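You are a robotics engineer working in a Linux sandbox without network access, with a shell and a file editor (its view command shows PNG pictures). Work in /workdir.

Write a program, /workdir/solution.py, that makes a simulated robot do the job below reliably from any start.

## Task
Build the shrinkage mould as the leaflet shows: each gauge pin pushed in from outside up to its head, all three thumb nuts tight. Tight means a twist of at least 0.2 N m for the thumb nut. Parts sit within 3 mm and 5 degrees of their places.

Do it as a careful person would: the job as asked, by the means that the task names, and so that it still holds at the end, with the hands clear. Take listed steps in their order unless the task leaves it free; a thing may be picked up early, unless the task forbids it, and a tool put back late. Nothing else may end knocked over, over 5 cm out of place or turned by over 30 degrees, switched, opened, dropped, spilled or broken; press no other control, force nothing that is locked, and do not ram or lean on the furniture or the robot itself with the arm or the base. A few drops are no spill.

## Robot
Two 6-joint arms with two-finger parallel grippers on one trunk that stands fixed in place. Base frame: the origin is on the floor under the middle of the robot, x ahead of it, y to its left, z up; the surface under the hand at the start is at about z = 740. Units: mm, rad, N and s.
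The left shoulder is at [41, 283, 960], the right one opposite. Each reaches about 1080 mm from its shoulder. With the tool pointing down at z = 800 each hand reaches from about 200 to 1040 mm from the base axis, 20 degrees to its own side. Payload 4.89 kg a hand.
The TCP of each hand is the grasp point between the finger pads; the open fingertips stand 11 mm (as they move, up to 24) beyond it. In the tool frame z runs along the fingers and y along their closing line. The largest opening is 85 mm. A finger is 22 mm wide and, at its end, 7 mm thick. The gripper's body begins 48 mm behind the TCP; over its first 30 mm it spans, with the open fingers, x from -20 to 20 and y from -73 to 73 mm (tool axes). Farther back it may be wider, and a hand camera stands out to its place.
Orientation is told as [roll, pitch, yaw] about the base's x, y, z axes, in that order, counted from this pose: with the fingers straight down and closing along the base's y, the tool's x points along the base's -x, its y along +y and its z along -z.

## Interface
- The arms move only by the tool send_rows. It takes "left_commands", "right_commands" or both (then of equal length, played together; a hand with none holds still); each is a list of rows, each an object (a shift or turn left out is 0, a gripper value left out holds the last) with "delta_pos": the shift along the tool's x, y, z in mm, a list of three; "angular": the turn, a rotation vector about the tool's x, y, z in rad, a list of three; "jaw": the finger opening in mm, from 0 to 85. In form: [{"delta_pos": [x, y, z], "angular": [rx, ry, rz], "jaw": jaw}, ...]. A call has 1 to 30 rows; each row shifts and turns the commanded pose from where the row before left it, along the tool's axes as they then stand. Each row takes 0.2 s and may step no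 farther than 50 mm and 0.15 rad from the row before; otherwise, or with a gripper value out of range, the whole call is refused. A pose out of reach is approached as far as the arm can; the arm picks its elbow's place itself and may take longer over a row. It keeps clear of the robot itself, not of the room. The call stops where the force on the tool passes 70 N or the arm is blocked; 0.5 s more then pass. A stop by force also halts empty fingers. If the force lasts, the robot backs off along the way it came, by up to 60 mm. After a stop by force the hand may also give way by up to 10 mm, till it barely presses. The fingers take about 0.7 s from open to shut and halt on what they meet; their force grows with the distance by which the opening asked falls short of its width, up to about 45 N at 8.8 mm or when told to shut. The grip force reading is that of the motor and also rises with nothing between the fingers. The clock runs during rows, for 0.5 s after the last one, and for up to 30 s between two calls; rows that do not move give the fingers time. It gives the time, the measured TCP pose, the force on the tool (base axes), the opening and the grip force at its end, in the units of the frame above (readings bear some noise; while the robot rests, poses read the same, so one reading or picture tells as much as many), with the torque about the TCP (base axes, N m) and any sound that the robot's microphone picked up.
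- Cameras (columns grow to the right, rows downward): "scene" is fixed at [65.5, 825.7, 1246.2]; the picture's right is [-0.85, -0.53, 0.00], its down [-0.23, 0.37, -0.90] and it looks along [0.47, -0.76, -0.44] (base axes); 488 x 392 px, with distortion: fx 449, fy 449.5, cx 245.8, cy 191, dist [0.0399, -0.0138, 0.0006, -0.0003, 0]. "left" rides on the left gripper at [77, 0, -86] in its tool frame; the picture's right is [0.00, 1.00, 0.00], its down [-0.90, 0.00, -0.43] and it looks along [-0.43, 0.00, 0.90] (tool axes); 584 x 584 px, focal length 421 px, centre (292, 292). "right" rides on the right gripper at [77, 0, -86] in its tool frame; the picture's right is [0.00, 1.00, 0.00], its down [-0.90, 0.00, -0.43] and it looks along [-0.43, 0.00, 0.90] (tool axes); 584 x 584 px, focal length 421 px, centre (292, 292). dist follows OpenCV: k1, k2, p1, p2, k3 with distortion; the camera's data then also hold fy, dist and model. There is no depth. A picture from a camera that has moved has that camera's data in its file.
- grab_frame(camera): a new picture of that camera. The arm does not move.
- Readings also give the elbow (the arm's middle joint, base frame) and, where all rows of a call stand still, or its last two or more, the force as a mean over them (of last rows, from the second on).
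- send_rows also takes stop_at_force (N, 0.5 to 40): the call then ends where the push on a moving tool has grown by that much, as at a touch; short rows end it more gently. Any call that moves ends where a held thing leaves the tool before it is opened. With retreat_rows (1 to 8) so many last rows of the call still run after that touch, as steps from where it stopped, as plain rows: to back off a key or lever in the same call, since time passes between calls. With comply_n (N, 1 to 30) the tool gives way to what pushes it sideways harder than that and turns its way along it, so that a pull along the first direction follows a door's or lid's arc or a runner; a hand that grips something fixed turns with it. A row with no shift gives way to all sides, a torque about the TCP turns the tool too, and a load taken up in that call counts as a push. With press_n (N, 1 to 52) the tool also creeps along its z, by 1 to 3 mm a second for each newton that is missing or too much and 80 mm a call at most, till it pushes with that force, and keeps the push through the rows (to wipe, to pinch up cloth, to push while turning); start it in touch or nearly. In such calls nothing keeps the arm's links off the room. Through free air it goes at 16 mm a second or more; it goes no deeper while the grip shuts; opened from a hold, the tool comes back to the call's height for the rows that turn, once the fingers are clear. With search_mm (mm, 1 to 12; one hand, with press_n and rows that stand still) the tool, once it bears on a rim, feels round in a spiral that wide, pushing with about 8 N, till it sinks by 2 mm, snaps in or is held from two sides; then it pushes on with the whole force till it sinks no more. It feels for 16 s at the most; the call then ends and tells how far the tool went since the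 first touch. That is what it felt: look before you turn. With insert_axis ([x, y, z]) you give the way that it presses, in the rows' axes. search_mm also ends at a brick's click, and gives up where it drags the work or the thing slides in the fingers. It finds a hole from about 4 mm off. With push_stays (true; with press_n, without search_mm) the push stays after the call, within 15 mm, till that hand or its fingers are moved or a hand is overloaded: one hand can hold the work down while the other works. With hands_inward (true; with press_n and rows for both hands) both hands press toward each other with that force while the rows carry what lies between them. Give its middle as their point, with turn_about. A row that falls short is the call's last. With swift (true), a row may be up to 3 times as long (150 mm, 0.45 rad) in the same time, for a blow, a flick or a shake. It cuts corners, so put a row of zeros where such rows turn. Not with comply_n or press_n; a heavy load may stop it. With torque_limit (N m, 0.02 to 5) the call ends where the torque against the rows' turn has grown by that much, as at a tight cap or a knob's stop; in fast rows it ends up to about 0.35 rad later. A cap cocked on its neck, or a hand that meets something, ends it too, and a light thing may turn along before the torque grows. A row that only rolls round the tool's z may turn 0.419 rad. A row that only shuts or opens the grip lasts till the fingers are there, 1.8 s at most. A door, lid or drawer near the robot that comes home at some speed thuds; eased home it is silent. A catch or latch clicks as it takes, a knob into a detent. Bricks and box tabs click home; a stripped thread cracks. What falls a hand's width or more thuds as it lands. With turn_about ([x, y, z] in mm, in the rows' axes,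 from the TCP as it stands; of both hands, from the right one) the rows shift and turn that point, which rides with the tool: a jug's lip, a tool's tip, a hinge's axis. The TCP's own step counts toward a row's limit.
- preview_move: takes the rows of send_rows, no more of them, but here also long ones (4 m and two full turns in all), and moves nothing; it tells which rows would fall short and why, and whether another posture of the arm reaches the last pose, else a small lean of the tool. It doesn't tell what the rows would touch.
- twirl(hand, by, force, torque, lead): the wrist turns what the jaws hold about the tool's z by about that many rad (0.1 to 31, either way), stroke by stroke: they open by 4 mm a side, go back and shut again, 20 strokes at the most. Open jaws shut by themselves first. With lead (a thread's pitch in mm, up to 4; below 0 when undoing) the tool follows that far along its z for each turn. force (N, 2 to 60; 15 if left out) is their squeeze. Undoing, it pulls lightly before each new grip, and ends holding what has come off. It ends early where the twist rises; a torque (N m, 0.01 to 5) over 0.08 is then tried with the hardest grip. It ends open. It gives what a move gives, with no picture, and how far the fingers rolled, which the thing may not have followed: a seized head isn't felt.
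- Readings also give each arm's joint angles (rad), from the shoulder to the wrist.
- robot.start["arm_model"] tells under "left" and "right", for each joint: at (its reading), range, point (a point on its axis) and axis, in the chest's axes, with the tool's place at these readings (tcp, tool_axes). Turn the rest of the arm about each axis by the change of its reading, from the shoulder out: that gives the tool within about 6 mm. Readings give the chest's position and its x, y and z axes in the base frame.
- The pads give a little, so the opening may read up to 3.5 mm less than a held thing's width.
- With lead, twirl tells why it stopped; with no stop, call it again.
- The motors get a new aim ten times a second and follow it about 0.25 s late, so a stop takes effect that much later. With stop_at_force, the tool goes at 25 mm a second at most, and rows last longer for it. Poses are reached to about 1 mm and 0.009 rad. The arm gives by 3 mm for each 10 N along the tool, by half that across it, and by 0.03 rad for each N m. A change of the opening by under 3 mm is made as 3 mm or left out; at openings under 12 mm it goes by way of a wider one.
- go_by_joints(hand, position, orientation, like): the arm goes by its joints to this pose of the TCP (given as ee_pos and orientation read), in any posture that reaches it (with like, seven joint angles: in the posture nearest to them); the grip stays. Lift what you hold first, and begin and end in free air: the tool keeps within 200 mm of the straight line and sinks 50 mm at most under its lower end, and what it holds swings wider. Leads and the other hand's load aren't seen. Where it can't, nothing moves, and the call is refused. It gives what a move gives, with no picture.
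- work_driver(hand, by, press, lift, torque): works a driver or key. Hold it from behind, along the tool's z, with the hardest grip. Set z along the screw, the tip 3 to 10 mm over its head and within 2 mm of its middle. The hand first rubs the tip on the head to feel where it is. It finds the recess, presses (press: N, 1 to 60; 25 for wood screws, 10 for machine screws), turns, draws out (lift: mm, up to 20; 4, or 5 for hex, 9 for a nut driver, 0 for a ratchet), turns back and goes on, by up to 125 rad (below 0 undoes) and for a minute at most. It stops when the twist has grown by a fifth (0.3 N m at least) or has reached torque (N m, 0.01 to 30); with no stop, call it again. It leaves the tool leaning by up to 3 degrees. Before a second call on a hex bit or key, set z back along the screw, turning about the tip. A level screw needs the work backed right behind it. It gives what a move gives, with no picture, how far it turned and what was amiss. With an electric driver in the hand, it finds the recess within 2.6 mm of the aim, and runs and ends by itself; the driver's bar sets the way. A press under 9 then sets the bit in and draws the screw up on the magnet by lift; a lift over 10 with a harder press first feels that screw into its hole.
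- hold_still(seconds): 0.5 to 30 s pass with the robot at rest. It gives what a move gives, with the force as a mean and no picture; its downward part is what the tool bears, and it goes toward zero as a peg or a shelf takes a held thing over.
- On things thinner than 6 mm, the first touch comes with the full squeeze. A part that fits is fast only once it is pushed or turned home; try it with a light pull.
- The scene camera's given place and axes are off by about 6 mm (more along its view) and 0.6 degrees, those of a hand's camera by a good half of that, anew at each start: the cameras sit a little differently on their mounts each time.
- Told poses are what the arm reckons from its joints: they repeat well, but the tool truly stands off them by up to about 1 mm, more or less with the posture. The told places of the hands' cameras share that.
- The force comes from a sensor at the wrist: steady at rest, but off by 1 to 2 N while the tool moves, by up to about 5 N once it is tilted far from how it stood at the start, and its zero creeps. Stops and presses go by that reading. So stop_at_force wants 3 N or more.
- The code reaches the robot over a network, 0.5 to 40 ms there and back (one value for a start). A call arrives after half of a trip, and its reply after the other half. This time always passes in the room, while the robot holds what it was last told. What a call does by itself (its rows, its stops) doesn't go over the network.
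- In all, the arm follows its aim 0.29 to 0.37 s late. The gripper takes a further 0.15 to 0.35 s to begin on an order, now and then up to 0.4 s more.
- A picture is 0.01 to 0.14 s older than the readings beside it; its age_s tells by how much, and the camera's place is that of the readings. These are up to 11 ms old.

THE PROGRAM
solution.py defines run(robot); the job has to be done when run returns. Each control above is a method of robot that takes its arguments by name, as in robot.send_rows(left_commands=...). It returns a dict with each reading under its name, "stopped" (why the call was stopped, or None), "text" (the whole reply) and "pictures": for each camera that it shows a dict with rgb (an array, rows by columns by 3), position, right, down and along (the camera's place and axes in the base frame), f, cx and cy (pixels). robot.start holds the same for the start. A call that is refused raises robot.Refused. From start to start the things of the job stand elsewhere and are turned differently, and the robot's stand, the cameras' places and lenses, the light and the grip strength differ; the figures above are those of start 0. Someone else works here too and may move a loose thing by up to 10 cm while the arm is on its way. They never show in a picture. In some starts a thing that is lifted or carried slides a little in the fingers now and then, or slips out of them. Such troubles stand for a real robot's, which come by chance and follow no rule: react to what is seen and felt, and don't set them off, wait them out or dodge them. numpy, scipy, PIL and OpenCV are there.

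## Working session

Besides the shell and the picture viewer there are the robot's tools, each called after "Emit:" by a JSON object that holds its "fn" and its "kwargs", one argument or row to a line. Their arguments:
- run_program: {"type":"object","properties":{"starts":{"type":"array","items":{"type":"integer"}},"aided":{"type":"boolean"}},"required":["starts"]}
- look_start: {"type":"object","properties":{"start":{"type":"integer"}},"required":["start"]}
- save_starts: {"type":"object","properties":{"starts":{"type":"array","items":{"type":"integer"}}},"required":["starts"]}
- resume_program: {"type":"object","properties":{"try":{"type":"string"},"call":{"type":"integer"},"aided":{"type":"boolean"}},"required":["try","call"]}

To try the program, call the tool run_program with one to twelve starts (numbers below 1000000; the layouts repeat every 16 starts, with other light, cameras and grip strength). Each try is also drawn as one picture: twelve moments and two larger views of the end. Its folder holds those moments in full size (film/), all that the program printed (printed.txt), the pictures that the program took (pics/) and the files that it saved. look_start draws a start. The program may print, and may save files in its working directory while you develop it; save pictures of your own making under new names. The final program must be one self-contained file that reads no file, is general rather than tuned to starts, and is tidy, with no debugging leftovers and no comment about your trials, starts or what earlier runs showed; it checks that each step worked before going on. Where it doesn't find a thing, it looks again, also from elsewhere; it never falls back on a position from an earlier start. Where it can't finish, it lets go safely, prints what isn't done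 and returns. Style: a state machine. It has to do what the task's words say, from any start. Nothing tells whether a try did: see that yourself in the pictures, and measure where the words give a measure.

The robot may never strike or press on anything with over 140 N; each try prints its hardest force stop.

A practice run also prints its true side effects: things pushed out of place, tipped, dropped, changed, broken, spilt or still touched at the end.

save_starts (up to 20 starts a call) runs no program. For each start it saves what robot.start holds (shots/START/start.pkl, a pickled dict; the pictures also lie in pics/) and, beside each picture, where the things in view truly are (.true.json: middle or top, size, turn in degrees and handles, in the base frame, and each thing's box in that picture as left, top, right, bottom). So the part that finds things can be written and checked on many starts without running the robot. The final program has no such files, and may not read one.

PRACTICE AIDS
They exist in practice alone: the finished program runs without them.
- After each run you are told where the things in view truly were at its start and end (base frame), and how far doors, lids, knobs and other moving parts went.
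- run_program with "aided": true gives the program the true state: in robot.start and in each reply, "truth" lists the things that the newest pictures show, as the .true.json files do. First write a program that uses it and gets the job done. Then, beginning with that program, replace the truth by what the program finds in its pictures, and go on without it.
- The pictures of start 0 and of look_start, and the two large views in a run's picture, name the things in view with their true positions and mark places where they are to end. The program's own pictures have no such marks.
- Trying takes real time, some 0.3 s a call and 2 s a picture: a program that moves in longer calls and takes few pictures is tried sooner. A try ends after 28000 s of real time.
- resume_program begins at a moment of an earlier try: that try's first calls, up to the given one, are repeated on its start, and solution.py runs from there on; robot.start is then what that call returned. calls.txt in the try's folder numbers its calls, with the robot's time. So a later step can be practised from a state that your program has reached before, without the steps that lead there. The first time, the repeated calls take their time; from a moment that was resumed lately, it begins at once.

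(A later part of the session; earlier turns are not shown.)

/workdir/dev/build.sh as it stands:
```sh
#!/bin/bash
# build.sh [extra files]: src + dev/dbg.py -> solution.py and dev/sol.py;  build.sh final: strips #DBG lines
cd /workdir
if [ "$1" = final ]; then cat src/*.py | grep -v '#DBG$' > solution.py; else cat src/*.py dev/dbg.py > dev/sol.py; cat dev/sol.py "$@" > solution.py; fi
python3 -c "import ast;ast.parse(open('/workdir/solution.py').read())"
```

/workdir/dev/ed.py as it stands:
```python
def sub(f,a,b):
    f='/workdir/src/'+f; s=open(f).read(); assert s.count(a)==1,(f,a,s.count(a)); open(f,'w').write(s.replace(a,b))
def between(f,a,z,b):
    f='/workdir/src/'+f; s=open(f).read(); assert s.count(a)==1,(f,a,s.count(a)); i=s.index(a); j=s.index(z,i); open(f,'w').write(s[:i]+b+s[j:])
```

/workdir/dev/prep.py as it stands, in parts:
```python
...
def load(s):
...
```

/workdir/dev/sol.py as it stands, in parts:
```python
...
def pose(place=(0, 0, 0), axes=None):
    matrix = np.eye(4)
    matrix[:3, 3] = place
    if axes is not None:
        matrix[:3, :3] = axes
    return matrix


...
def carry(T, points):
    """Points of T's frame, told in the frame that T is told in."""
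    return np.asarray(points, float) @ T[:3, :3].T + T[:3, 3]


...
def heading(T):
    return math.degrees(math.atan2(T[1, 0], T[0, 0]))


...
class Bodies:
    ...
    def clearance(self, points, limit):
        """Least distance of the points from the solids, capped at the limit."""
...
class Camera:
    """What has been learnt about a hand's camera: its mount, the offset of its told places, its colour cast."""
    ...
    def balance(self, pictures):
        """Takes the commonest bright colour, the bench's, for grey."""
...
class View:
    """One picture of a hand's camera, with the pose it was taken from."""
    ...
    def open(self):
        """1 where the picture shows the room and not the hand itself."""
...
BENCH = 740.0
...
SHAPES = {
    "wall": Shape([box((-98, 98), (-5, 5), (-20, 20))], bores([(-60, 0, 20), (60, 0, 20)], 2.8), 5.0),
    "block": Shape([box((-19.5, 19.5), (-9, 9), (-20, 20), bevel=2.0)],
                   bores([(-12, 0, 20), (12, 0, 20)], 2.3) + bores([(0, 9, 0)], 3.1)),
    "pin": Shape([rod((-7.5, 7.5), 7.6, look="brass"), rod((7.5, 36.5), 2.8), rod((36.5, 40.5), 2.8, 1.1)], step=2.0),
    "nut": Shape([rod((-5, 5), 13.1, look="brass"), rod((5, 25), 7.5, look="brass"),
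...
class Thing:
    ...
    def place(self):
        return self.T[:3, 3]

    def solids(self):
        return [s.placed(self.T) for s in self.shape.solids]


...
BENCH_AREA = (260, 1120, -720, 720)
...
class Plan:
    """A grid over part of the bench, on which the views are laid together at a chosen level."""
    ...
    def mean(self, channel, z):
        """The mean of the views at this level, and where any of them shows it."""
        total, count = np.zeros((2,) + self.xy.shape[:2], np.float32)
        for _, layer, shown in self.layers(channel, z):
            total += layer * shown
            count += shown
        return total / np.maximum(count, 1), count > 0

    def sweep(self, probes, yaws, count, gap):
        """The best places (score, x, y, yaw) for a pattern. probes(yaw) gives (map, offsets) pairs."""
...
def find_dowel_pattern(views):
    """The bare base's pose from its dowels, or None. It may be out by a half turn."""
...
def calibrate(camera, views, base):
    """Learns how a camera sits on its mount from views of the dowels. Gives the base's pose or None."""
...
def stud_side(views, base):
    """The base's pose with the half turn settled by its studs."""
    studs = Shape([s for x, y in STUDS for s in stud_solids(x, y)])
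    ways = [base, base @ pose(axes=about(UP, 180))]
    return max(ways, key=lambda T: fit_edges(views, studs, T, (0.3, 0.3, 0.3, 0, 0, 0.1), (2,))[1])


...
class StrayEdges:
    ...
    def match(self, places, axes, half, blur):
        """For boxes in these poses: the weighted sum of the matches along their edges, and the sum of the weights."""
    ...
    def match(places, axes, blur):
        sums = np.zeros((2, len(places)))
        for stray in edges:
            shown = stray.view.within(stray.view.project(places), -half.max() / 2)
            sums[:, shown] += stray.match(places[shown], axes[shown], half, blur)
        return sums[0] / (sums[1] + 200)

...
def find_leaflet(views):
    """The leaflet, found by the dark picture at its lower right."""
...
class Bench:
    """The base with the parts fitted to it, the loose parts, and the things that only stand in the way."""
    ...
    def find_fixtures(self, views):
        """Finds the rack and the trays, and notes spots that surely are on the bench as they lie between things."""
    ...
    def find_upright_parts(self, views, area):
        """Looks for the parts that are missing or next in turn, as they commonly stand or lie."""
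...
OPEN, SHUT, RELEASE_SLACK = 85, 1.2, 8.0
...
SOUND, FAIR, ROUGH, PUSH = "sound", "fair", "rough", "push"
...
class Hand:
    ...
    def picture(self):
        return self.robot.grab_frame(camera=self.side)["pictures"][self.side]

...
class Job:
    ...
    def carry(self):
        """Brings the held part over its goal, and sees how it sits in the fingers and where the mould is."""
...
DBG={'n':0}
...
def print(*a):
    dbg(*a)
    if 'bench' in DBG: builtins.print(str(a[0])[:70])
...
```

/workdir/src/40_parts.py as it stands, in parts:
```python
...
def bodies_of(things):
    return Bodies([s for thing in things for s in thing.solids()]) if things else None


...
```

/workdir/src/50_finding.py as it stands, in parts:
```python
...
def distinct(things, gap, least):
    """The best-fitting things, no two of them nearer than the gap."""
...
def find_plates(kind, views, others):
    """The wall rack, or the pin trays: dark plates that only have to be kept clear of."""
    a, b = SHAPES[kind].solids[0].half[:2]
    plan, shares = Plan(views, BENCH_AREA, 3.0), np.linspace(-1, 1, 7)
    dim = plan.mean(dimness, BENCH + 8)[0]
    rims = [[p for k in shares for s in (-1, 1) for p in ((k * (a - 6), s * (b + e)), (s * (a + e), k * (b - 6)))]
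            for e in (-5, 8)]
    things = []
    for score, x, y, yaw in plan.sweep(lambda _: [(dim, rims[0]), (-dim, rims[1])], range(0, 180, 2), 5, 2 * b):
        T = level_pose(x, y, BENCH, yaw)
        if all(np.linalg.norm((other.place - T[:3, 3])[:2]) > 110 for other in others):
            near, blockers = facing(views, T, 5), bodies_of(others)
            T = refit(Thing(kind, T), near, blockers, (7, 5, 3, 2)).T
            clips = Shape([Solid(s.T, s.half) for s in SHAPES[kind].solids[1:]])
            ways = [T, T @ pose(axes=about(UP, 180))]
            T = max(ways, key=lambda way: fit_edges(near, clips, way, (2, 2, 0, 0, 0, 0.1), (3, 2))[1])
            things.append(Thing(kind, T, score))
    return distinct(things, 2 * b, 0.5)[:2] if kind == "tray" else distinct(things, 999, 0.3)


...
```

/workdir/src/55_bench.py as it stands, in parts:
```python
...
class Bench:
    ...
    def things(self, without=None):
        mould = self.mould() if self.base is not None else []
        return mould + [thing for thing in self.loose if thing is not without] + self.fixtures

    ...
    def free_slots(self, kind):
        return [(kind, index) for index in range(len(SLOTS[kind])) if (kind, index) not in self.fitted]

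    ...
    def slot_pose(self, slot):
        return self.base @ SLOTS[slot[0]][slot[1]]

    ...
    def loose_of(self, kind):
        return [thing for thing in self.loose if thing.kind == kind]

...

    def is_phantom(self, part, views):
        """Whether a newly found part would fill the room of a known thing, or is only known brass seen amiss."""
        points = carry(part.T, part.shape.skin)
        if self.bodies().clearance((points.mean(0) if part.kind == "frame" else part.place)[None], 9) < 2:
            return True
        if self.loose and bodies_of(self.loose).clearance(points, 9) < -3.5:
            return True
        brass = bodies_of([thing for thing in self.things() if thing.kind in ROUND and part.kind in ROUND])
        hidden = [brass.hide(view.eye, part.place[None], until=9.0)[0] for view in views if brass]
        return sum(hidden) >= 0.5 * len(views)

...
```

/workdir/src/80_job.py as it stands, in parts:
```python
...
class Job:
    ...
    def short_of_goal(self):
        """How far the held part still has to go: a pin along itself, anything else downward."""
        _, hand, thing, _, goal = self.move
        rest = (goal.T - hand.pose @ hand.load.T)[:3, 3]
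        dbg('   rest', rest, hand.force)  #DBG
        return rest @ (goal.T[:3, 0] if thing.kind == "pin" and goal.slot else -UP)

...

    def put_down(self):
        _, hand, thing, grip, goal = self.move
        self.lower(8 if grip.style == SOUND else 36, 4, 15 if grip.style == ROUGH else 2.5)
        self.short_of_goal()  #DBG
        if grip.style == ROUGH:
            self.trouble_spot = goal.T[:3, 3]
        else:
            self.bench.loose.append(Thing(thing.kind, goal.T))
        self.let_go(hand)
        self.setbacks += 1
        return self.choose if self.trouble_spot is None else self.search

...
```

```bash
cd /workdir && for d in runs/01[0-6]_*; do echo -n "$(basename $d | sed 's/_start/:/') "; grep -m3 '^   \(rack\|tray\) ' $d/log.txt | awk '{printf "%s%s ", substr($1,1,1),$2}'; echo -n "| "; done; echo; cat > dev/replay.py <<'E'
"""Rebuilds the bench from a run's survey pictures."""
from util import *
from builtins import print
import sol, os
def survey_of(run):
    ps=sorted(glob.glob(run+'/pics/*.png'),key=lambda p:int(os.path.basename(p).split('_')[0]))
    ps=[p for p in ps if not os.path.basename(p).startswith('000')]
    groups=[list(g) for _,g in itertools.groupby(ps,key=lambda p:p.split('_')[-1])]
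    left=groups[0]; right=groups[1][:-6]; rclose=groups[1][-6:]; lclose=groups[2][:6]
    cams={'l':Camera(),'r':Camera()}; views={}
    for k,fs in (('l',left),('r',right)):
        pics=[picture(f) for f in fs]; cams[k].balance([p['rgb'] for p in pics]); views[k]=[View(p,cams[k],OPEN) for p in pics]
    everything=views['l']+views['r']
    b=Bench(); base=find_dowel_pattern(everything); found=[]
    for k,fs in (('r',rclose),('l',lclose)):
        close=[View(picture(f),cams[k],OPEN) for f in fs]
        found.append(stud_side(close,calibrate(cams[k],views[k]+close,base)))
    b.base=pose(np.r_[np.mean([T[:2,3] for T in found],axis=0),BENCH],found[0][:3,:3])
    for k,T in zip('rl',found): cams[k].offset=cams[k].offset+b.base[:3,3]-T[:3,3]
    vs=[View(picture(f),cams[k],OPEN) for k,fs in (('l',left),('r',right)) for f in fs]
    return b,vs,cams
if __name__=='__main__':
    sol.dbg=lambda *a,**k:None
    b,vs,cams=survey_of(sys.argv[1])
    b.fixtures=find_leaflet(vs); b.find_upright_parts(vs,BENCH_AREA); b.find_fixtures(vs)
    for t in b.fixtures: print(t.kind,'%.2f'%t.score,t.place,heading(t.T))
    plan=Plan(vs,BENCH_AREA,3.0); dim=plan.mean(dimness,BENCH+8)[0]
    rgb=np.stack([plan.mean(lambda v:v.rgb[:,:,c].astype('f'),BENCH+8)[0] for c in (2,1,0)],-1).astype('uint8')
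    im=np.hstack([rgb,cv2.cvtColor(((1-dim)*127).astype('uint8'),cv2.COLOR_GRAY2BGR)])
    cv2.imwrite('../view/a.png',cv2.resize(im,None,fx=2,fy=2))
E
cd dev && python3 replay.py ../runs/017_start87
```

```text
010:16 r0.66 t0.88 t0.74 | 010:20 r0.53 t0.83 t0.72 | 010:21 r0.61 t0.93 t0.77 | 010:24 r0.57 t0.92 t0.73 | 010:26 r0.67 t0.78 t0.77 | 010:30 r0.53 t0.79 t0.79 | 011:27 r0.71 t0.77 t0.74 | 011:28 r0.75 t0.70 t0.68 | 011:29 r0.52 t0.74 t0.68 | 011:31 r0.65 t0.72 t0.70 | 011:32 r0.67 t0.85 t0.72 | 011:37 r0.71 t0.89 t0.82 | 011:42 r0.69 t0.84 t0.75 | 011:46 r0.60 t0.82 t0.75 | 012:31 | 013:31 | 014:48 r0.71 t0.85 t0.78 | 014:49 r0.49 t0.76 t0.76 | 014:50 r0.56 t0.85 t0.85 | 014:51 r0.69 t0.88 t0.82 | 014:52 r0.57 t0.80 t0.69 | 014:53 r0.72 t0.86 t0.83 | 014:54 r0.57 t0.92 t0.88 | 014:55 r0.52 t0.87 t0.73 | 014:56 r0.60 t0.88 t0.75 | 014:57 r0.54 t0.78 t0.76 | 014:58 r0.68 t0.77 t0.72 | 014:59 r0.67 t0.68 t0.66 | 015:60 r0.74 t0.70 t0.62 | 015:61 r0.55 t0.75 t0.74 | 015:62 r0.54 t0.84 t0.70 | 015:63 r0.62 t0.70 t0.67 | 015:64 r0.68 t0.80 t0.70 | 015:65 r0.49 t0.84 t0.81 | 015:66 r0.56 t0.85 t0.83 | 015:67 r0.76 t0.85 t0.85 | 016:68 r0.59 t0.83 t0.73 | 016:69 r0.65 t0.93 t0.88 | 016:70 r0.54 t0.92 t0.87 | 016:71 r0.48 t0.84 t0.69 | 016:72 r0.58 t0.92 t0.73 | 016:73 r0.59 t0.80 t0.75 | 016:74 r0.67 t0.82 t0.75 | 016:75 r0.69 t0.73 t0.73 | 016:76 r0.74 t0.69 t0.66 | 016:77 r0.50 t0.77 t0.73 | 
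leaflet 0.85 [891.91  -8.16 740.  ] 1.7369396334911564
rack 0.49 [ 523.72 -322.75  740.  ] 92.1754249733073
tray 0.82 [477.56 309.09 740.  ] 99.10115690718271
```

View /workdir/view/a.png

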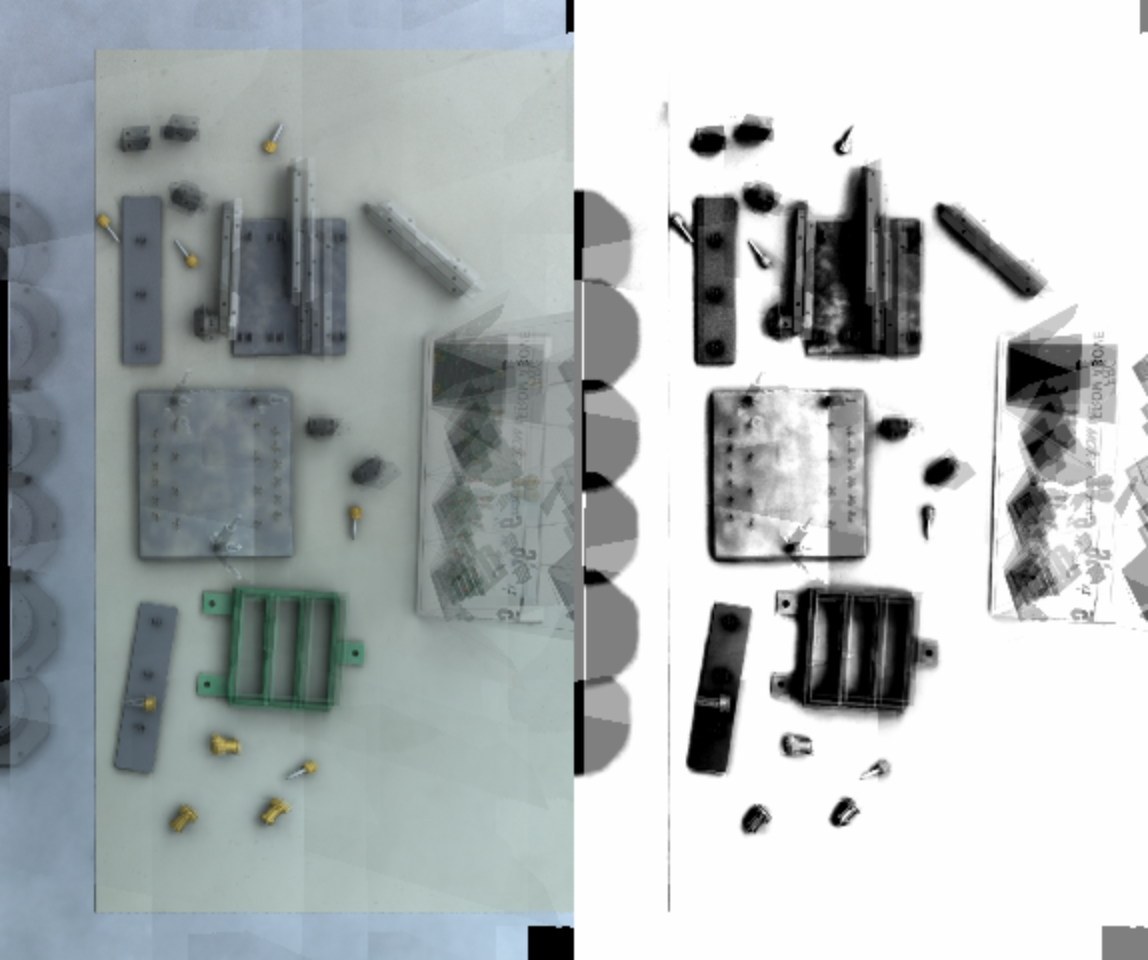

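```bash
cd /workdir/dev && nproc && cat > t42.py <<'E'
from replay import *
import pickle
from multiprocessing import Pool
sol.dbg=lambda *a,**k:None
def one(run):
    out='cache/'+os.path.basename(run)+'.pkl'
    if os.path.exists(out): return
    try:
        b,vs,cams=survey_of(run)
        b.fixtures=find_leaflet(vs); b.find_upright_parts(vs,BENCH_AREA)
        pickle.dump((b,[(v.rgb,v.told,v.f,v.centre,v.camera) for v in vs]),open(out,'wb'))
        print(run,len(vs),len(b.loose),flush=True)
    except Exception as e: print(run,'ERR',repr(e),flush=True)
os.makedirs('cache',exist_ok=True)
runs=sorted(glob.glob('../runs/01[4-7]_*'))+sorted(glob.glob('../runs/01[01]_*'))
with Pool(3) as p: p.map(one,runs,1)
E
OMP_NUM_THREADS=1 OPENBLAS_NUM_THREADS=1 timeout 570 python3 t42.py 2>&1 | tr '\n' ';' | sed 's/..\/runs\///g'
```

```text
2
014_start49 18 20;014_start48 18 20;014_start50 18 20;014_start51 18 20;014_start52 18 20;014_start53 18 20;014_start54 18 20;014_start55 18 20;014_start56 18 20;014_start57 18 20;014_start59 18 20;015_start60 18 19;014_start58 18 20;015_start61 18 20;015_start63 18 20;015_start62 18 20;015_start64 18 20;015_start65 18 20;015_start66 18 20;015_start67 18 20;016_start68 18 20;016_start69 18 20;016_start70 18 20;016_start71 18 20;016_start72 18 20;
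```

```bash
cd /workdir/dev && sed -i 's/Pool(3)/Pool(2)/; s/+sorted(glob.glob(.\.\.\/runs\/01\[01\]_\*.))//' t42.py && cat > t43.py <<'E'
from replay import *
import pickle
def cached(f):
    b,raw=pickle.load(open(f,'rb')); vs=[]
    for rgb,told,ff,centre,cam in raw:
        v=View({'rgb':rgb,'f':ff,'cx':centre[0]+.5,'cy':centre[1]+.5,'position':told[:3,3]-cam.offset,'right':told[:3,0],'down':told[:3,1],'along':told[:3,2]},cam,OPEN); vs.append(v)
    return b,vs
if __name__=='__main__':
  for f in sorted(glob.glob('cache/*.pkl')):
    b,vs=cached(f); plan=Plan(vs,BENCH_AREA,3.0); dim=plan.mean(dimness,BENCH+8)[0]
    np.savez(f[:-4]+'.npz',dim=dim)
E
OMP_NUM_THREADS=1 OPENBLAS_NUM_THREADS=1 timeout 520 python3 t42.py 2>&1 | tr '\n' ';' | sed 's/..\/runs\///g'; ls cache | wc -l
```

```text
016_start73 18 20;016_start74 18 20;016_start75 18 20;016_start76 18 19;016_start77 18 20;017_start78 18 20;017_start80 18 20;017_start79 18 20;017_start81 18 20;017_start82 18 20;017_start84 18 20;017_start83 18 20;017_start86 18 20;017_start85 18 20;017_start87 18 20;40
```

```bash
cd /workdir/dev && python3 t43.py && cat > t44.py <<'E'
from t43 import *
import re
truth={}
for d in sorted(glob.glob('../runs/01[4-6]_*')):
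    n=int(d.split('start')[-1]); L=[l for l in open(d+'/log.txt') if re.match(r'   (rack|tray) ',l)][:3]
    truth.setdefault(n%16,[(l.split()[0],np.array(l[l.index('[')+1:l.index(']')].split(),float)) for l in L])
plan=Plan([],BENCH_AREA,3.0); shares=np.linspace(-1,1,7)
for f in sorted(glob.glob('cache/*.npz'),key=lambda f:int(f[:-4].split('start')[-1])%16):
    n=int(f[:-4].split('start')[-1]); dim=np.load(f)['dim']; b,_=pickle.load(open(f[:-4]+'.pkl','rb'))
    others=[t for t in b.things() if t.kind in('base','frame')]
    line='%2d %3d'%(n%16,n)
    for kind in('rack','tray'):
        a,bb=SHAPES[kind].solids[0].half[:2]
        rims=[[p for k in shares for s in(-1,1) for p in((k*(a-6),s*(bb+e)),(s*(a+e),k*(bb-6)))] for e in(-5,8)]
        inner=[(i*(a-6),j*(bb-6)) for i in shares[1:-1] for j in shares[1:-1]]
        for probes in([(dim,rims[0]),(-dim,rims[1])],[(dim,rims[0]+inner),(-dim,rims[1])]):
            c=plan.sweep(lambda _:probes,range(0,180,2),8,bb if kind=='rack' else 2*bb)
            c=[q for q in c if all(np.linalg.norm(o.place[:2]-q[1:3])>110 for o in others)]
            ts=[p for k,p in truth[n%16] if k==kind]
            good=[q[0] for q in c if any(np.linalg.norm(p[:2]-q[1:3])<15 for p in ts)]
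            bad=[q[0] for q in c if all(np.linalg.norm(p[:2]-q[1:3])>(15 if kind=='rack' else 80) for p in ts)]
            line+='  %s %s / %.2f'%(kind,' '.join('%.2f'%g for g in good),max(bad,default=0))
    print(line,flush=True)
E
python3 t44.py
```

```text
 0  64  rack 0.68 / 0.44  rack 0.69 / 0.40  tray 0.80 0.70 / 0.47  tray 0.77 0.69 / 0.57
 0  48  rack 0.71 / 0.44  rack 0.70 / 0.38  tray 0.85 0.78 / 0.44  tray 0.80 0.76 / 0.56
 0  80  rack 0.68 / 0.41  rack 0.70 / 0.38  tray 0.84 0.70 / 0.45  tray 0.80 0.70 / 0.57
 1  49  rack 0.49 / 0.36  rack 0.54 / 0.28  tray 0.76 0.76 / 0.44  tray 0.72 0.72 / 0.44
 1  65  rack 0.49 / 0.37  rack 0.55 / 0.29  tray 0.84 0.81 / 0.43  tray 0.82 0.78 / 0.46
 1  81  rack 0.46 / 0.38  rack 0.54 / 0.29  tray 0.85 0.84 / 0.45  tray 0.83 0.79 / 0.46
 2  50  rack 0.56 / 0.50  rack 0.62 / 0.33  tray 0.85 0.85 / 0.45  tray 0.89 0.87 / 0.58
 2  66  rack 0.56 / 0.49  rack 0.62 / 0.32  tray 0.85 0.83 / 0.45  tray 0.89 0.85 / 0.58
 2  82  rack 0.59 / 0.49  rack 0.60 / 0.32  tray 0.87 0.84 / 0.47  tray 0.88 0.87 / 0.60
 3  83  rack 0.60 / 0.49  rack 0.59 / 0.34  tray 0.86 0.76 / 0.45  tray 0.89 0.79 / 0.45
 3  51  rack 0.69 / 0.48  rack 0.66 / 0.30  tray 0.88 0.82 / 0.44  tray 0.90 0.84 / 0.46
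 3  67  rack 0.76 / 0.48  rack 0.70 / 0.33  tray 0.85 0.85 / 0.44  tray 0.86 0.83 / 0.48
 4  84  rack 0.58 / 0.37  rack 0.62 / 0.38  tray 0.76 0.71 / 0.45  tray 0.69 0.67 / 0.60
 4  52  rack 0.57 / 0.37  rack 0.61 / 0.35  tray 0.80 0.69 / 0.42  tray 0.74 0.60 / 0.54
 4  68  rack 0.59 / 0.38  rack 0.62 / 0.38  tray 0.83 0.73 / 0.44  tray 0.78 0.72 / 0.60
 5  69  rack 0.65 / 0.44  rack 0.63 / 0.33  tray 0.93 0.88 / 0.47  tray 0.93 0.86 / 0.52
 5  85  rack 0.66 / 0.40  rack 0.71 / 0.33  tray 0.80 0.79 / 0.44  tray 0.83 0.77 / 0.54
 5  53  rack 0.72 / 0.42  rack 0.73 / 0.34  tray 0.86 0.83 / 0.44  tray 0.88 0.81 / 0.53
 6  86  rack 0.53 / 0.40  rack 0.54 / 0.36  tray 0.92 0.88 / 0.46  tray 0.90 0.89 / 0.57
 6  70  rack 0.54 / 0.38  rack 0.57 / 0.38  tray 0.92 0.87 / 0.46  tray 0.90 0.90 / 0.59
 6  54  rack 0.57 / 0.41  rack 0.55 / 0.36  tray 0.92 0.88 / 0.48  tray 0.90 0.89 / 0.56
 7  55  rack 0.52 / 0.49  rack 0.58 / 0.35  tray 0.87 0.73 / 0.44  tray 0.85 0.65 / 0.49
 7  71  rack 0.48 / 0.47  rack 0.55 / 0.34  tray 0.84 0.69 / 0.45  tray 0.82 0.62 / 0.49
 7  87  rack 0.45 / 0.49  rack 0.54 / 0.34  tray 0.82 0.75 / 0.43  tray 0.82 0.66 / 0.49
 8  56  rack 0.60 / 0.40  rack 0.63 / 0.32  tray 0.88 0.75 / 0.51  tray 0.89 0.76 / 0.50
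 8  72  rack 0.58 / 0.41  rack 0.62 / 0.32  tray 0.92 0.73 / 0.48  tray 0.93 0.69 / 0.50
 9  57  rack 0.54 / 0.37  rack 0.63 / 0.36  tray 0.78 0.76 / 0.45  tray 0.78 0.77 / 0.46
 9  73  rack 0.59 / 0.41  rack 0.68 / 0.37  tray 0.80 0.75 / 0.48  tray 0.78 0.77 / 0.47
10  74  rack 0.67 / 0.37  rack 0.69 / 0.34  tray 0.82 0.75 / 0.53  tray 0.79 0.74 / 0.59
10  58  rack 0.68 / 0.38  rack 0.69 / 0.35  tray 0.77 0.72 / 0.54  tray 0.74 0.70 / 0.59
11  59  rack 0.67 / 0.37  rack 0.69 / 0.33  tray 0.68 0.66 / 0.46  tray 0.68 0.61 / 0.50
11  75  rack 0.69 / 0.37  rack 0.70 / 0.33  tray 0.73 0.73 / 0.45  tray 0.73 0.71 / 0.51
12  76  rack 0.74 / 0.51  rack 0.66 / 0.38  tray 0.69 0.66 / 0.57  tray 0.60 0.58 / 0.57
12  60  rack 0.74 / 0.49  rack 0.69 / 0.39  tray 0.70 0.62 / 0.54  tray 0.61 0.49 / 0.59
13  77  rack 0.50 / 0.42  rack 0.64 / 0.34  tray 0.77 0.73 / 0.44  tray 0.78 0.70 / 0.55
13  61  rack 0.55 / 0.43  rack 0.64 / 0.35  tray 0.75 0.74 / 0.46  tray 0.73 0.72 / 0.55
14  78  rack 0.52 / 0.42  rack 0.54 / 0.34  tray 0.77 0.74 / 0.38  tray 0.72 0.69 / 0.47
14  62  rack 0.54 / 0.41  rack 0.54 / 0.36  tray 0.84 0.70 / 0.39  tray 0.83 0.62 / 0.48
15  63  rack 0.62 / 0.41  rack 0.63 / 0.34  tray 0.70 0.67 / 0.43  tray 0.72 0.62 / 0.52
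15  79  rack 0.59 / 0.40  rack 0.61 / 0.32  tray 0.73 0.65 / 0.43  tray 0.76 0.59 / 0.50
```

```bash
cd /workdir && python3 - <<'E'
import sys; sys.path.insert(0,'dev')
from ed import *
sub('50_finding.py','''            for e in (-5, 8)]
    things = []
    for score, x, y, yaw in plan.sweep(lambda _: [(dim, rims[0]), (-dim, rims[1])], range(0, 180, 2), 5, 2 * b):''','''            for e in (-5, 8)]
    middle = [(i * (a - 6), j * (b - 6)) for i, j in itertools.product(shares[1:-1], repeat=2) if kind == "rack"]
    probes, things = [(dim, rims[0] + middle), (-dim, rims[1])], []
    for score, x, y, yaw in plan.sweep(lambda _: probes, range(0, 180, 2), 5, 2 * b):''')
sub('50_finding.py','''return distinct(things, 2 * b, 0.5)[:2] if kind == "tray" else distinct(things, 999, 0.3)''','''return distinct(things, 2 * b, 0.45)[:2] if kind == "tray" else distinct(things, 999, 0.3)''')
sub('80_job.py','''    def put_down(self):
        _, hand, thing, grip, goal = self.move
''','''    def put_down(self):
        """Sets the held part on the bench. Where it may not lie as planned, it is looked for and the spot given up."""
        _, hand, thing, grip, goal = self.move
''')
sub('80_job.py','''        self.short_of_goal()  #DBG
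        if grip.style == ROUGH:
            self.trouble_spot = goal.T[:3, 3]
''','''        if self.short_of_goal() > 4 or grip.style == ROUGH:
            self.trouble_spot = goal.T[:3, 3]
            self.bench.give_up_spot(self.trouble_spot)
''')
sub('55_bench.py','''    def is_phantom(self''','''    def give_up_spot(self, place):
        self.spots = self.spots[np.linalg.norm((self.spots - place)[:, :2], axis=1) > 55]

    def is_phantom(self''')
E
dev/build.sh
grep -h -A3 "^\[put_down" runs/01[4-6]_*/log.txt | grep "^   rest" | sed 's/.*rest \[//; s/\].*//' | awk '{printf "%.1f ", -$3}'; echo
python3 - <<'E'
import json,glob,os,numpy as np
from PIL import Image, ImageDraw
fs=sorted(glob.glob('/workdir/runs/017_start85/pics/*.png'),key=lambda p:int(os.path.basename(p).split('_')[0]))
print(len(fs)); 
sel=[f for f in fs if 395<int(os.path.basename(f).split('_')[0])<720]
print(len(sel))
s=Image.new('RGB',(12*130,(len(sel)+11)//12*130))
for k,f in enumerate(sel):
    im=Image.open(f).convert('RGB').resize((130,130),Image.LANCZOS); ImageDraw.Draw(im).text((2,2),os.path.basename(f)[:5],fill=(255,255,0)); s.paste(im,(k%12*130,k//12*130))
s.save('/workdir/view/a.png')
E
```

```text
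-0.0 2.1 0.6 2.8 0.1 0.3 2.2 -0.2 -0.4 1.2 -0.3 1.1 1.6 -0.6 -0.6 0.3 1.2 1.4 0.1 2.0 2.7 2.5 0.9 0.5 -0.4 0.9 0.9 1.8 -1.1 0.3 1.5 2.3 0.8 0.2 -0.2 0.4 2.0 7.6 -0.4 7.1 0.6 -0.8 -0.9 -0.2 0.3 0.3 2.3 1.9 1.1 0.1 -0.2 2.1 2.7 5.3 -0.1 -0.4 1.7 1.3 0.8 2.9 0.5 2.9 -0.5 1.8 2.4 1.2 -0.0 -0.0 0.1 0.0 -1.0 1.5 0.0 0.2 0.1 -0.6 -0.7 0.5 -1.4 0.5 1.3 1.4 0.2 0.5 0.8 1.4 0.1 1.1 -0.2 2.7 0.6 -0.0 -0.3 1.4 2.5 -0.2 1.6 1.2 1.0 -0.7 0.4 6.3 0.2 2.2 0.4 0.2 0.1 1.2 0.7 0.6 -0.1 1.2 1.0 1.1 0.6 1.3 0.9 1.0 4.0 1.3 1.1 -0.6 0.3 1.8 0.7 -0.9 0.7 0.8 0.9 0.8 -0.3 0.2 0.8 0.7 1.0 -1.6 -0.0 0.4 -0.4 1.2 0.2 1.6 1.4 2.1 -0.5 0.2 1.1 0.1 1.0 1.6 1.1 -0.1 -0.5 
223
83
```

View /workdir/view/a.png

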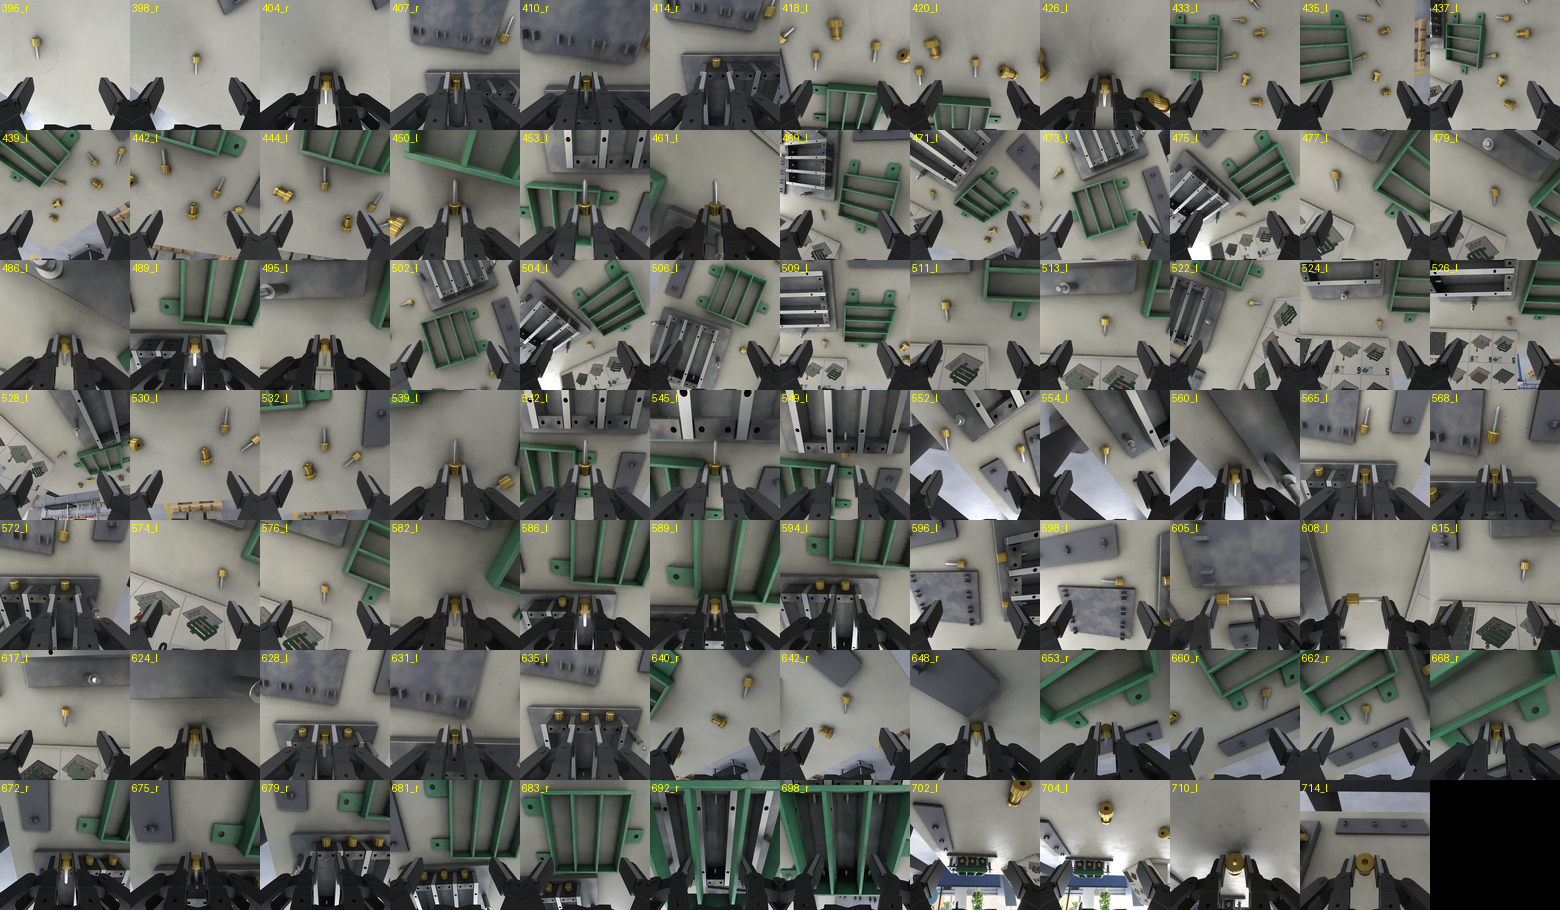

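```bash
cd /workdir && python3 - <<'E'
from PIL import Image, ImageDraw
import json,numpy as np
ns=[450,453,461,486,489,495,586,589,672]
s=Image.new('RGB',(1260,1260))
for k,n in enumerate(ns):
    import glob
    f=glob.glob(f'runs/017_start85/pics/{n}_*.png')[0]
    c=json.load(open(f[:-4]+'.json')); R=np.column_stack([c['right'],c['down'],c['along']]); C=np.array([[0, 1, 0], [-0.9026, 0, -0.4305], [-0.4305, 0, 0.9026]]).T
    Rt=R@C.T; print(n,(np.array(c['position'])-Rt@[77,0,-86]).round(1),Rt[:,2].round(2),Rt[:,0].round(2))
    im=Image.open(f).convert('RGB').resize((420,420),Image.LANCZOS); ImageDraw.Draw(im).text((4,4),str(n),fill=(255,255,0)); s.paste(im,(k%3*420,k//3*420))
s.save('view/a.png')
E
head -3 runs/017_start85/calls.txt; grep -n grab runs/017_start85/calls.txt | sed -n '95,125p' | awk '{printf "%s@%s ", $1,$2}'
```

```text
450 [606.  393.7 766.2] [-0.  0. -1.] [ 0.2  -0.98 -0.  ]
453 [537.1 169.3 855.8] [-0. -0. -1.] [ 0.04 -1.    0.  ]
461 [670.4  71.5 807.4] [-0.    0.01 -1.  ] [0.86 0.5  0.  ]
486 [671.9  70.7 766.5] [ 0.  0. -1.] [-0.87 -0.5  -0.01]
489 [535.8 168.8 856.1] [ 0. -0. -1.] [-0.04  1.   -0.  ]
495 [668.6  79.5 808. ] [-0. -0. -1.] [-1.  0.  0.]
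586 [535.  169.4 856. ] [ 0.01 -0.   -1.  ] [-0.04  1.   -0.  ]
589 [535.1 168.6 794.3] [-0.  0. -1.] [-0.05  1.    0.  ]
672 [435.5 165.7 855.5] [ 0.  0. -1.] [-0.04  1.    0.  ]
1 4.5 s send_rows
2 6.8 s send_rows
3 6.8 s grab_frame
349:349@711.3 351:351@717.0 353:353@720.5 355:355@722.0 361:361@729.7 364:364@738.0 367:367@741.4 371:371@749.8 374:374@759.7 376:376@761.2 382:382@769.0 389:389@782.1 391:391@785.0 393:393@789.8 395:395@794.9 397:397@807.8 399:399@809.3 405:405@819.8 408:408@826.4 415:415@850.9 423:423@867.3 425:425@872.9 427:427@875.6 429:429@881.4 431:431@888.6 433:433@890.2 439:439@897.7 442:442@905.9 448:448@920.7 455:455@933.1 457:457@938.9 
```

View /workdir/view/a.png

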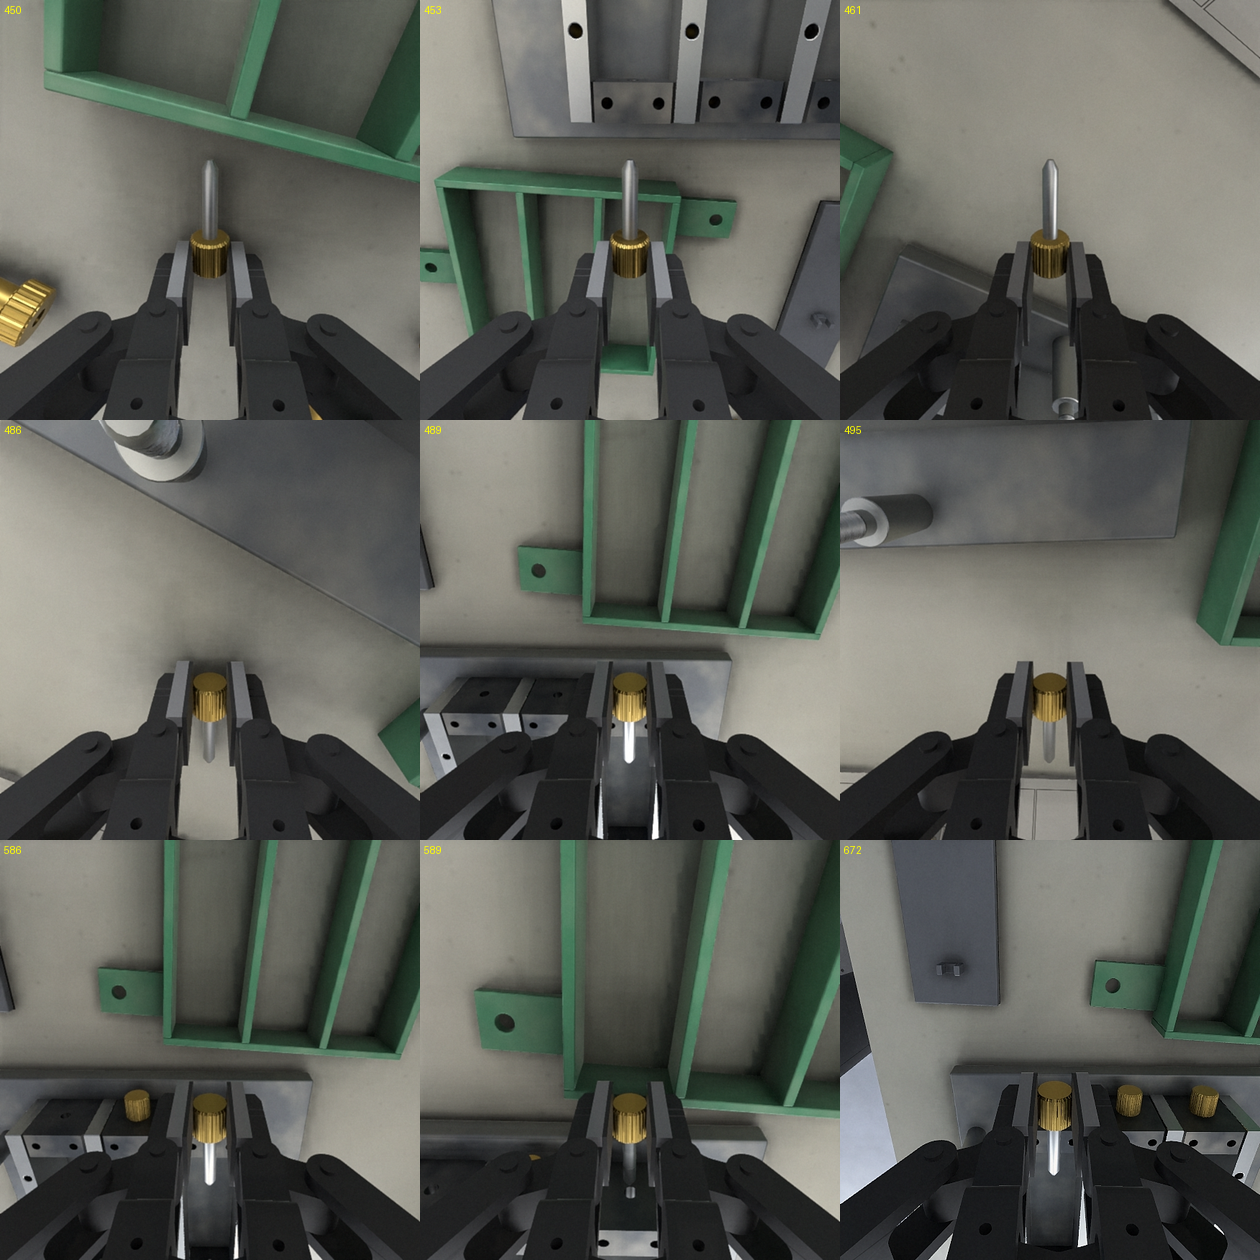

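```bash
cd /workdir/dev && sed -n 52,92p ../src/40_parts.py && cat > t45.py <<'E'
from t43 import *
done=set()
for f in sorted(glob.glob('cache/*.pkl'),key=lambda f:int(f[:-4].split('start')[-1])%16):
    n=int(f[:-4].split('start')[-1])
    if n%16 in done: continue
    done.add(n%16)
    b,_=pickle.load(open(f,'rb')); line='%2d'%(n%16)
    for kind in('frame','nut'):
        bod=bodies_of(b.loose_of(kind)); c=[]
        for slot in b.free_slots('pin'):
            T=b.slot_pose(slot); pts=np.vstack([carry(T@pose((-x,0,0)),SHAPES['pin'].skin) for x in (39,30,20)])
            c.append(bod.clearance(pts,30))
        line+='  %s %s'%(kind,np.round(c,1))
    print(line)
E
python3 t45.py
```

```text
HEADS = {"pin": Shape(SHAPES["pin"].solids[:1], step=1.0),
         "nut": Shape([rod((-5, -4.9), 12.7)], SHAPES["nut"].holes[:1], 3.0)}

SLOTS = {
    "wall": [pose((0, y, PLATE + 20)) for y in WALL_ROWS],
    "block": [pose((s * 89, y, PLATE + 20), about(UP, 90)) for s in (-1, 1) for y in CELL_ROWS],
    "pin": [pose((s * 105.5, y, PLATE + 20), about(UP, 90 + 90 * s)) for s in (-1, 1) for y in CELL_ROWS],
    "frame": [pose((0, 0, WALL_TOP))],
    "nut": [pose((x, y, WALL_TOP + LUG + 30), about(Y_AXIS, 90)) for x, y in STUDS],
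}
BOXES, ROUND, SMALL = ("wall", "block"), ("pin", "nut"), ("block", "pin", "nut")
HALF_TURNS = [pose(), *(pose(axes=about(axis, 180)) for axis in (UP, X_AXIS, Y_AXIS))]
NUT_WIDTH, NUT_PITCH, NUT_BEARS = 26.2, 1.25, 0.1
NUT_PROOFS = ((1, 0.32), (6, 0.45), (1, 0.27), (1, 0.24), (2, 0.23), (3, 0.23))  # degrees a row, and N m to reach
ENTRY = {"wall": 10.0, "block": 40.0, "pin": 33.0, "frame": 20.0, "nut": 16.0}


class Thing:
    def __init__(self, kind, T, score=1.0):
        self.kind, self.T, self.score = kind, T, score
        self.shape = SHAPES[kind]

    @property
    def place(self):
        return self.T[:3, 3]

    def solids(self):
        return [s.placed(self.T) for s in self.shape.solids]


def is_upright_round(thing):
    return thing.kind in ROUND and abs(thing.T[2, 0]) > 0.9


def bodies_of(things):
    return Bodies([s for thing in things for s in thing.solids()]) if things else None


def level_pose(x, y, z, yaw):
    return pose((x, y, z), about(UP, yaw))
 0  frame [30 30 30 30 30 30]  nut [30 30 30 30 30 30]
 1  frame [30.  30.  30.   8.3 17.8 29. ]  nut [30 30 30 30 30 30]
 2  frame [30.  30.  26.3 30.  30.  30. ]  nut [30 30 30 30 30 30]
 3  frame [30.  30.  30.   0.6  0.6  0.6]  nut [30 30 30 30 30 30]
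 4  frame [30 30 30 30 30 30]  nut [30 30 30 30 30 30]
 5  frame [30.  12.8  0.7 30.  30.  30. ]  nut [30 30 30 30 30 30]
 6  frame [22.9  1.  10.  30.  30.  30. ]  nut [30 30 30 30 30 30]
 7  frame [30 30 30 30 30 30]  nut [30 30 30 30 30 30]
 8  frame [30 30 30 30 30 30]  nut [30 30 30 30 30 30]
 9  frame [30.  30.  30.  20.3 17.7 15.2]  nut [30 30 30 30 30 30]
10  frame [30 30 30 30 30 30]  nut [30 30 30 30 30 30]
11  frame [30 30 30 30 30 30]  nut [30 30 30 30 30 30]
12  frame [14.9  9.5  4.1 30.  30.  30. ]  nut [30 30 30 30 30 30]
13  frame [30 30 30 30 30 30]  nut [30 30 30 30 30 30]
14  frame [30.  30.  30.   0.   0.   2.3]  nut [30 30 30 30 30 30]
15  frame [18.3 13.8 21.2 30.  30.  30. ]  nut [30 30 30 30 30 30]
```

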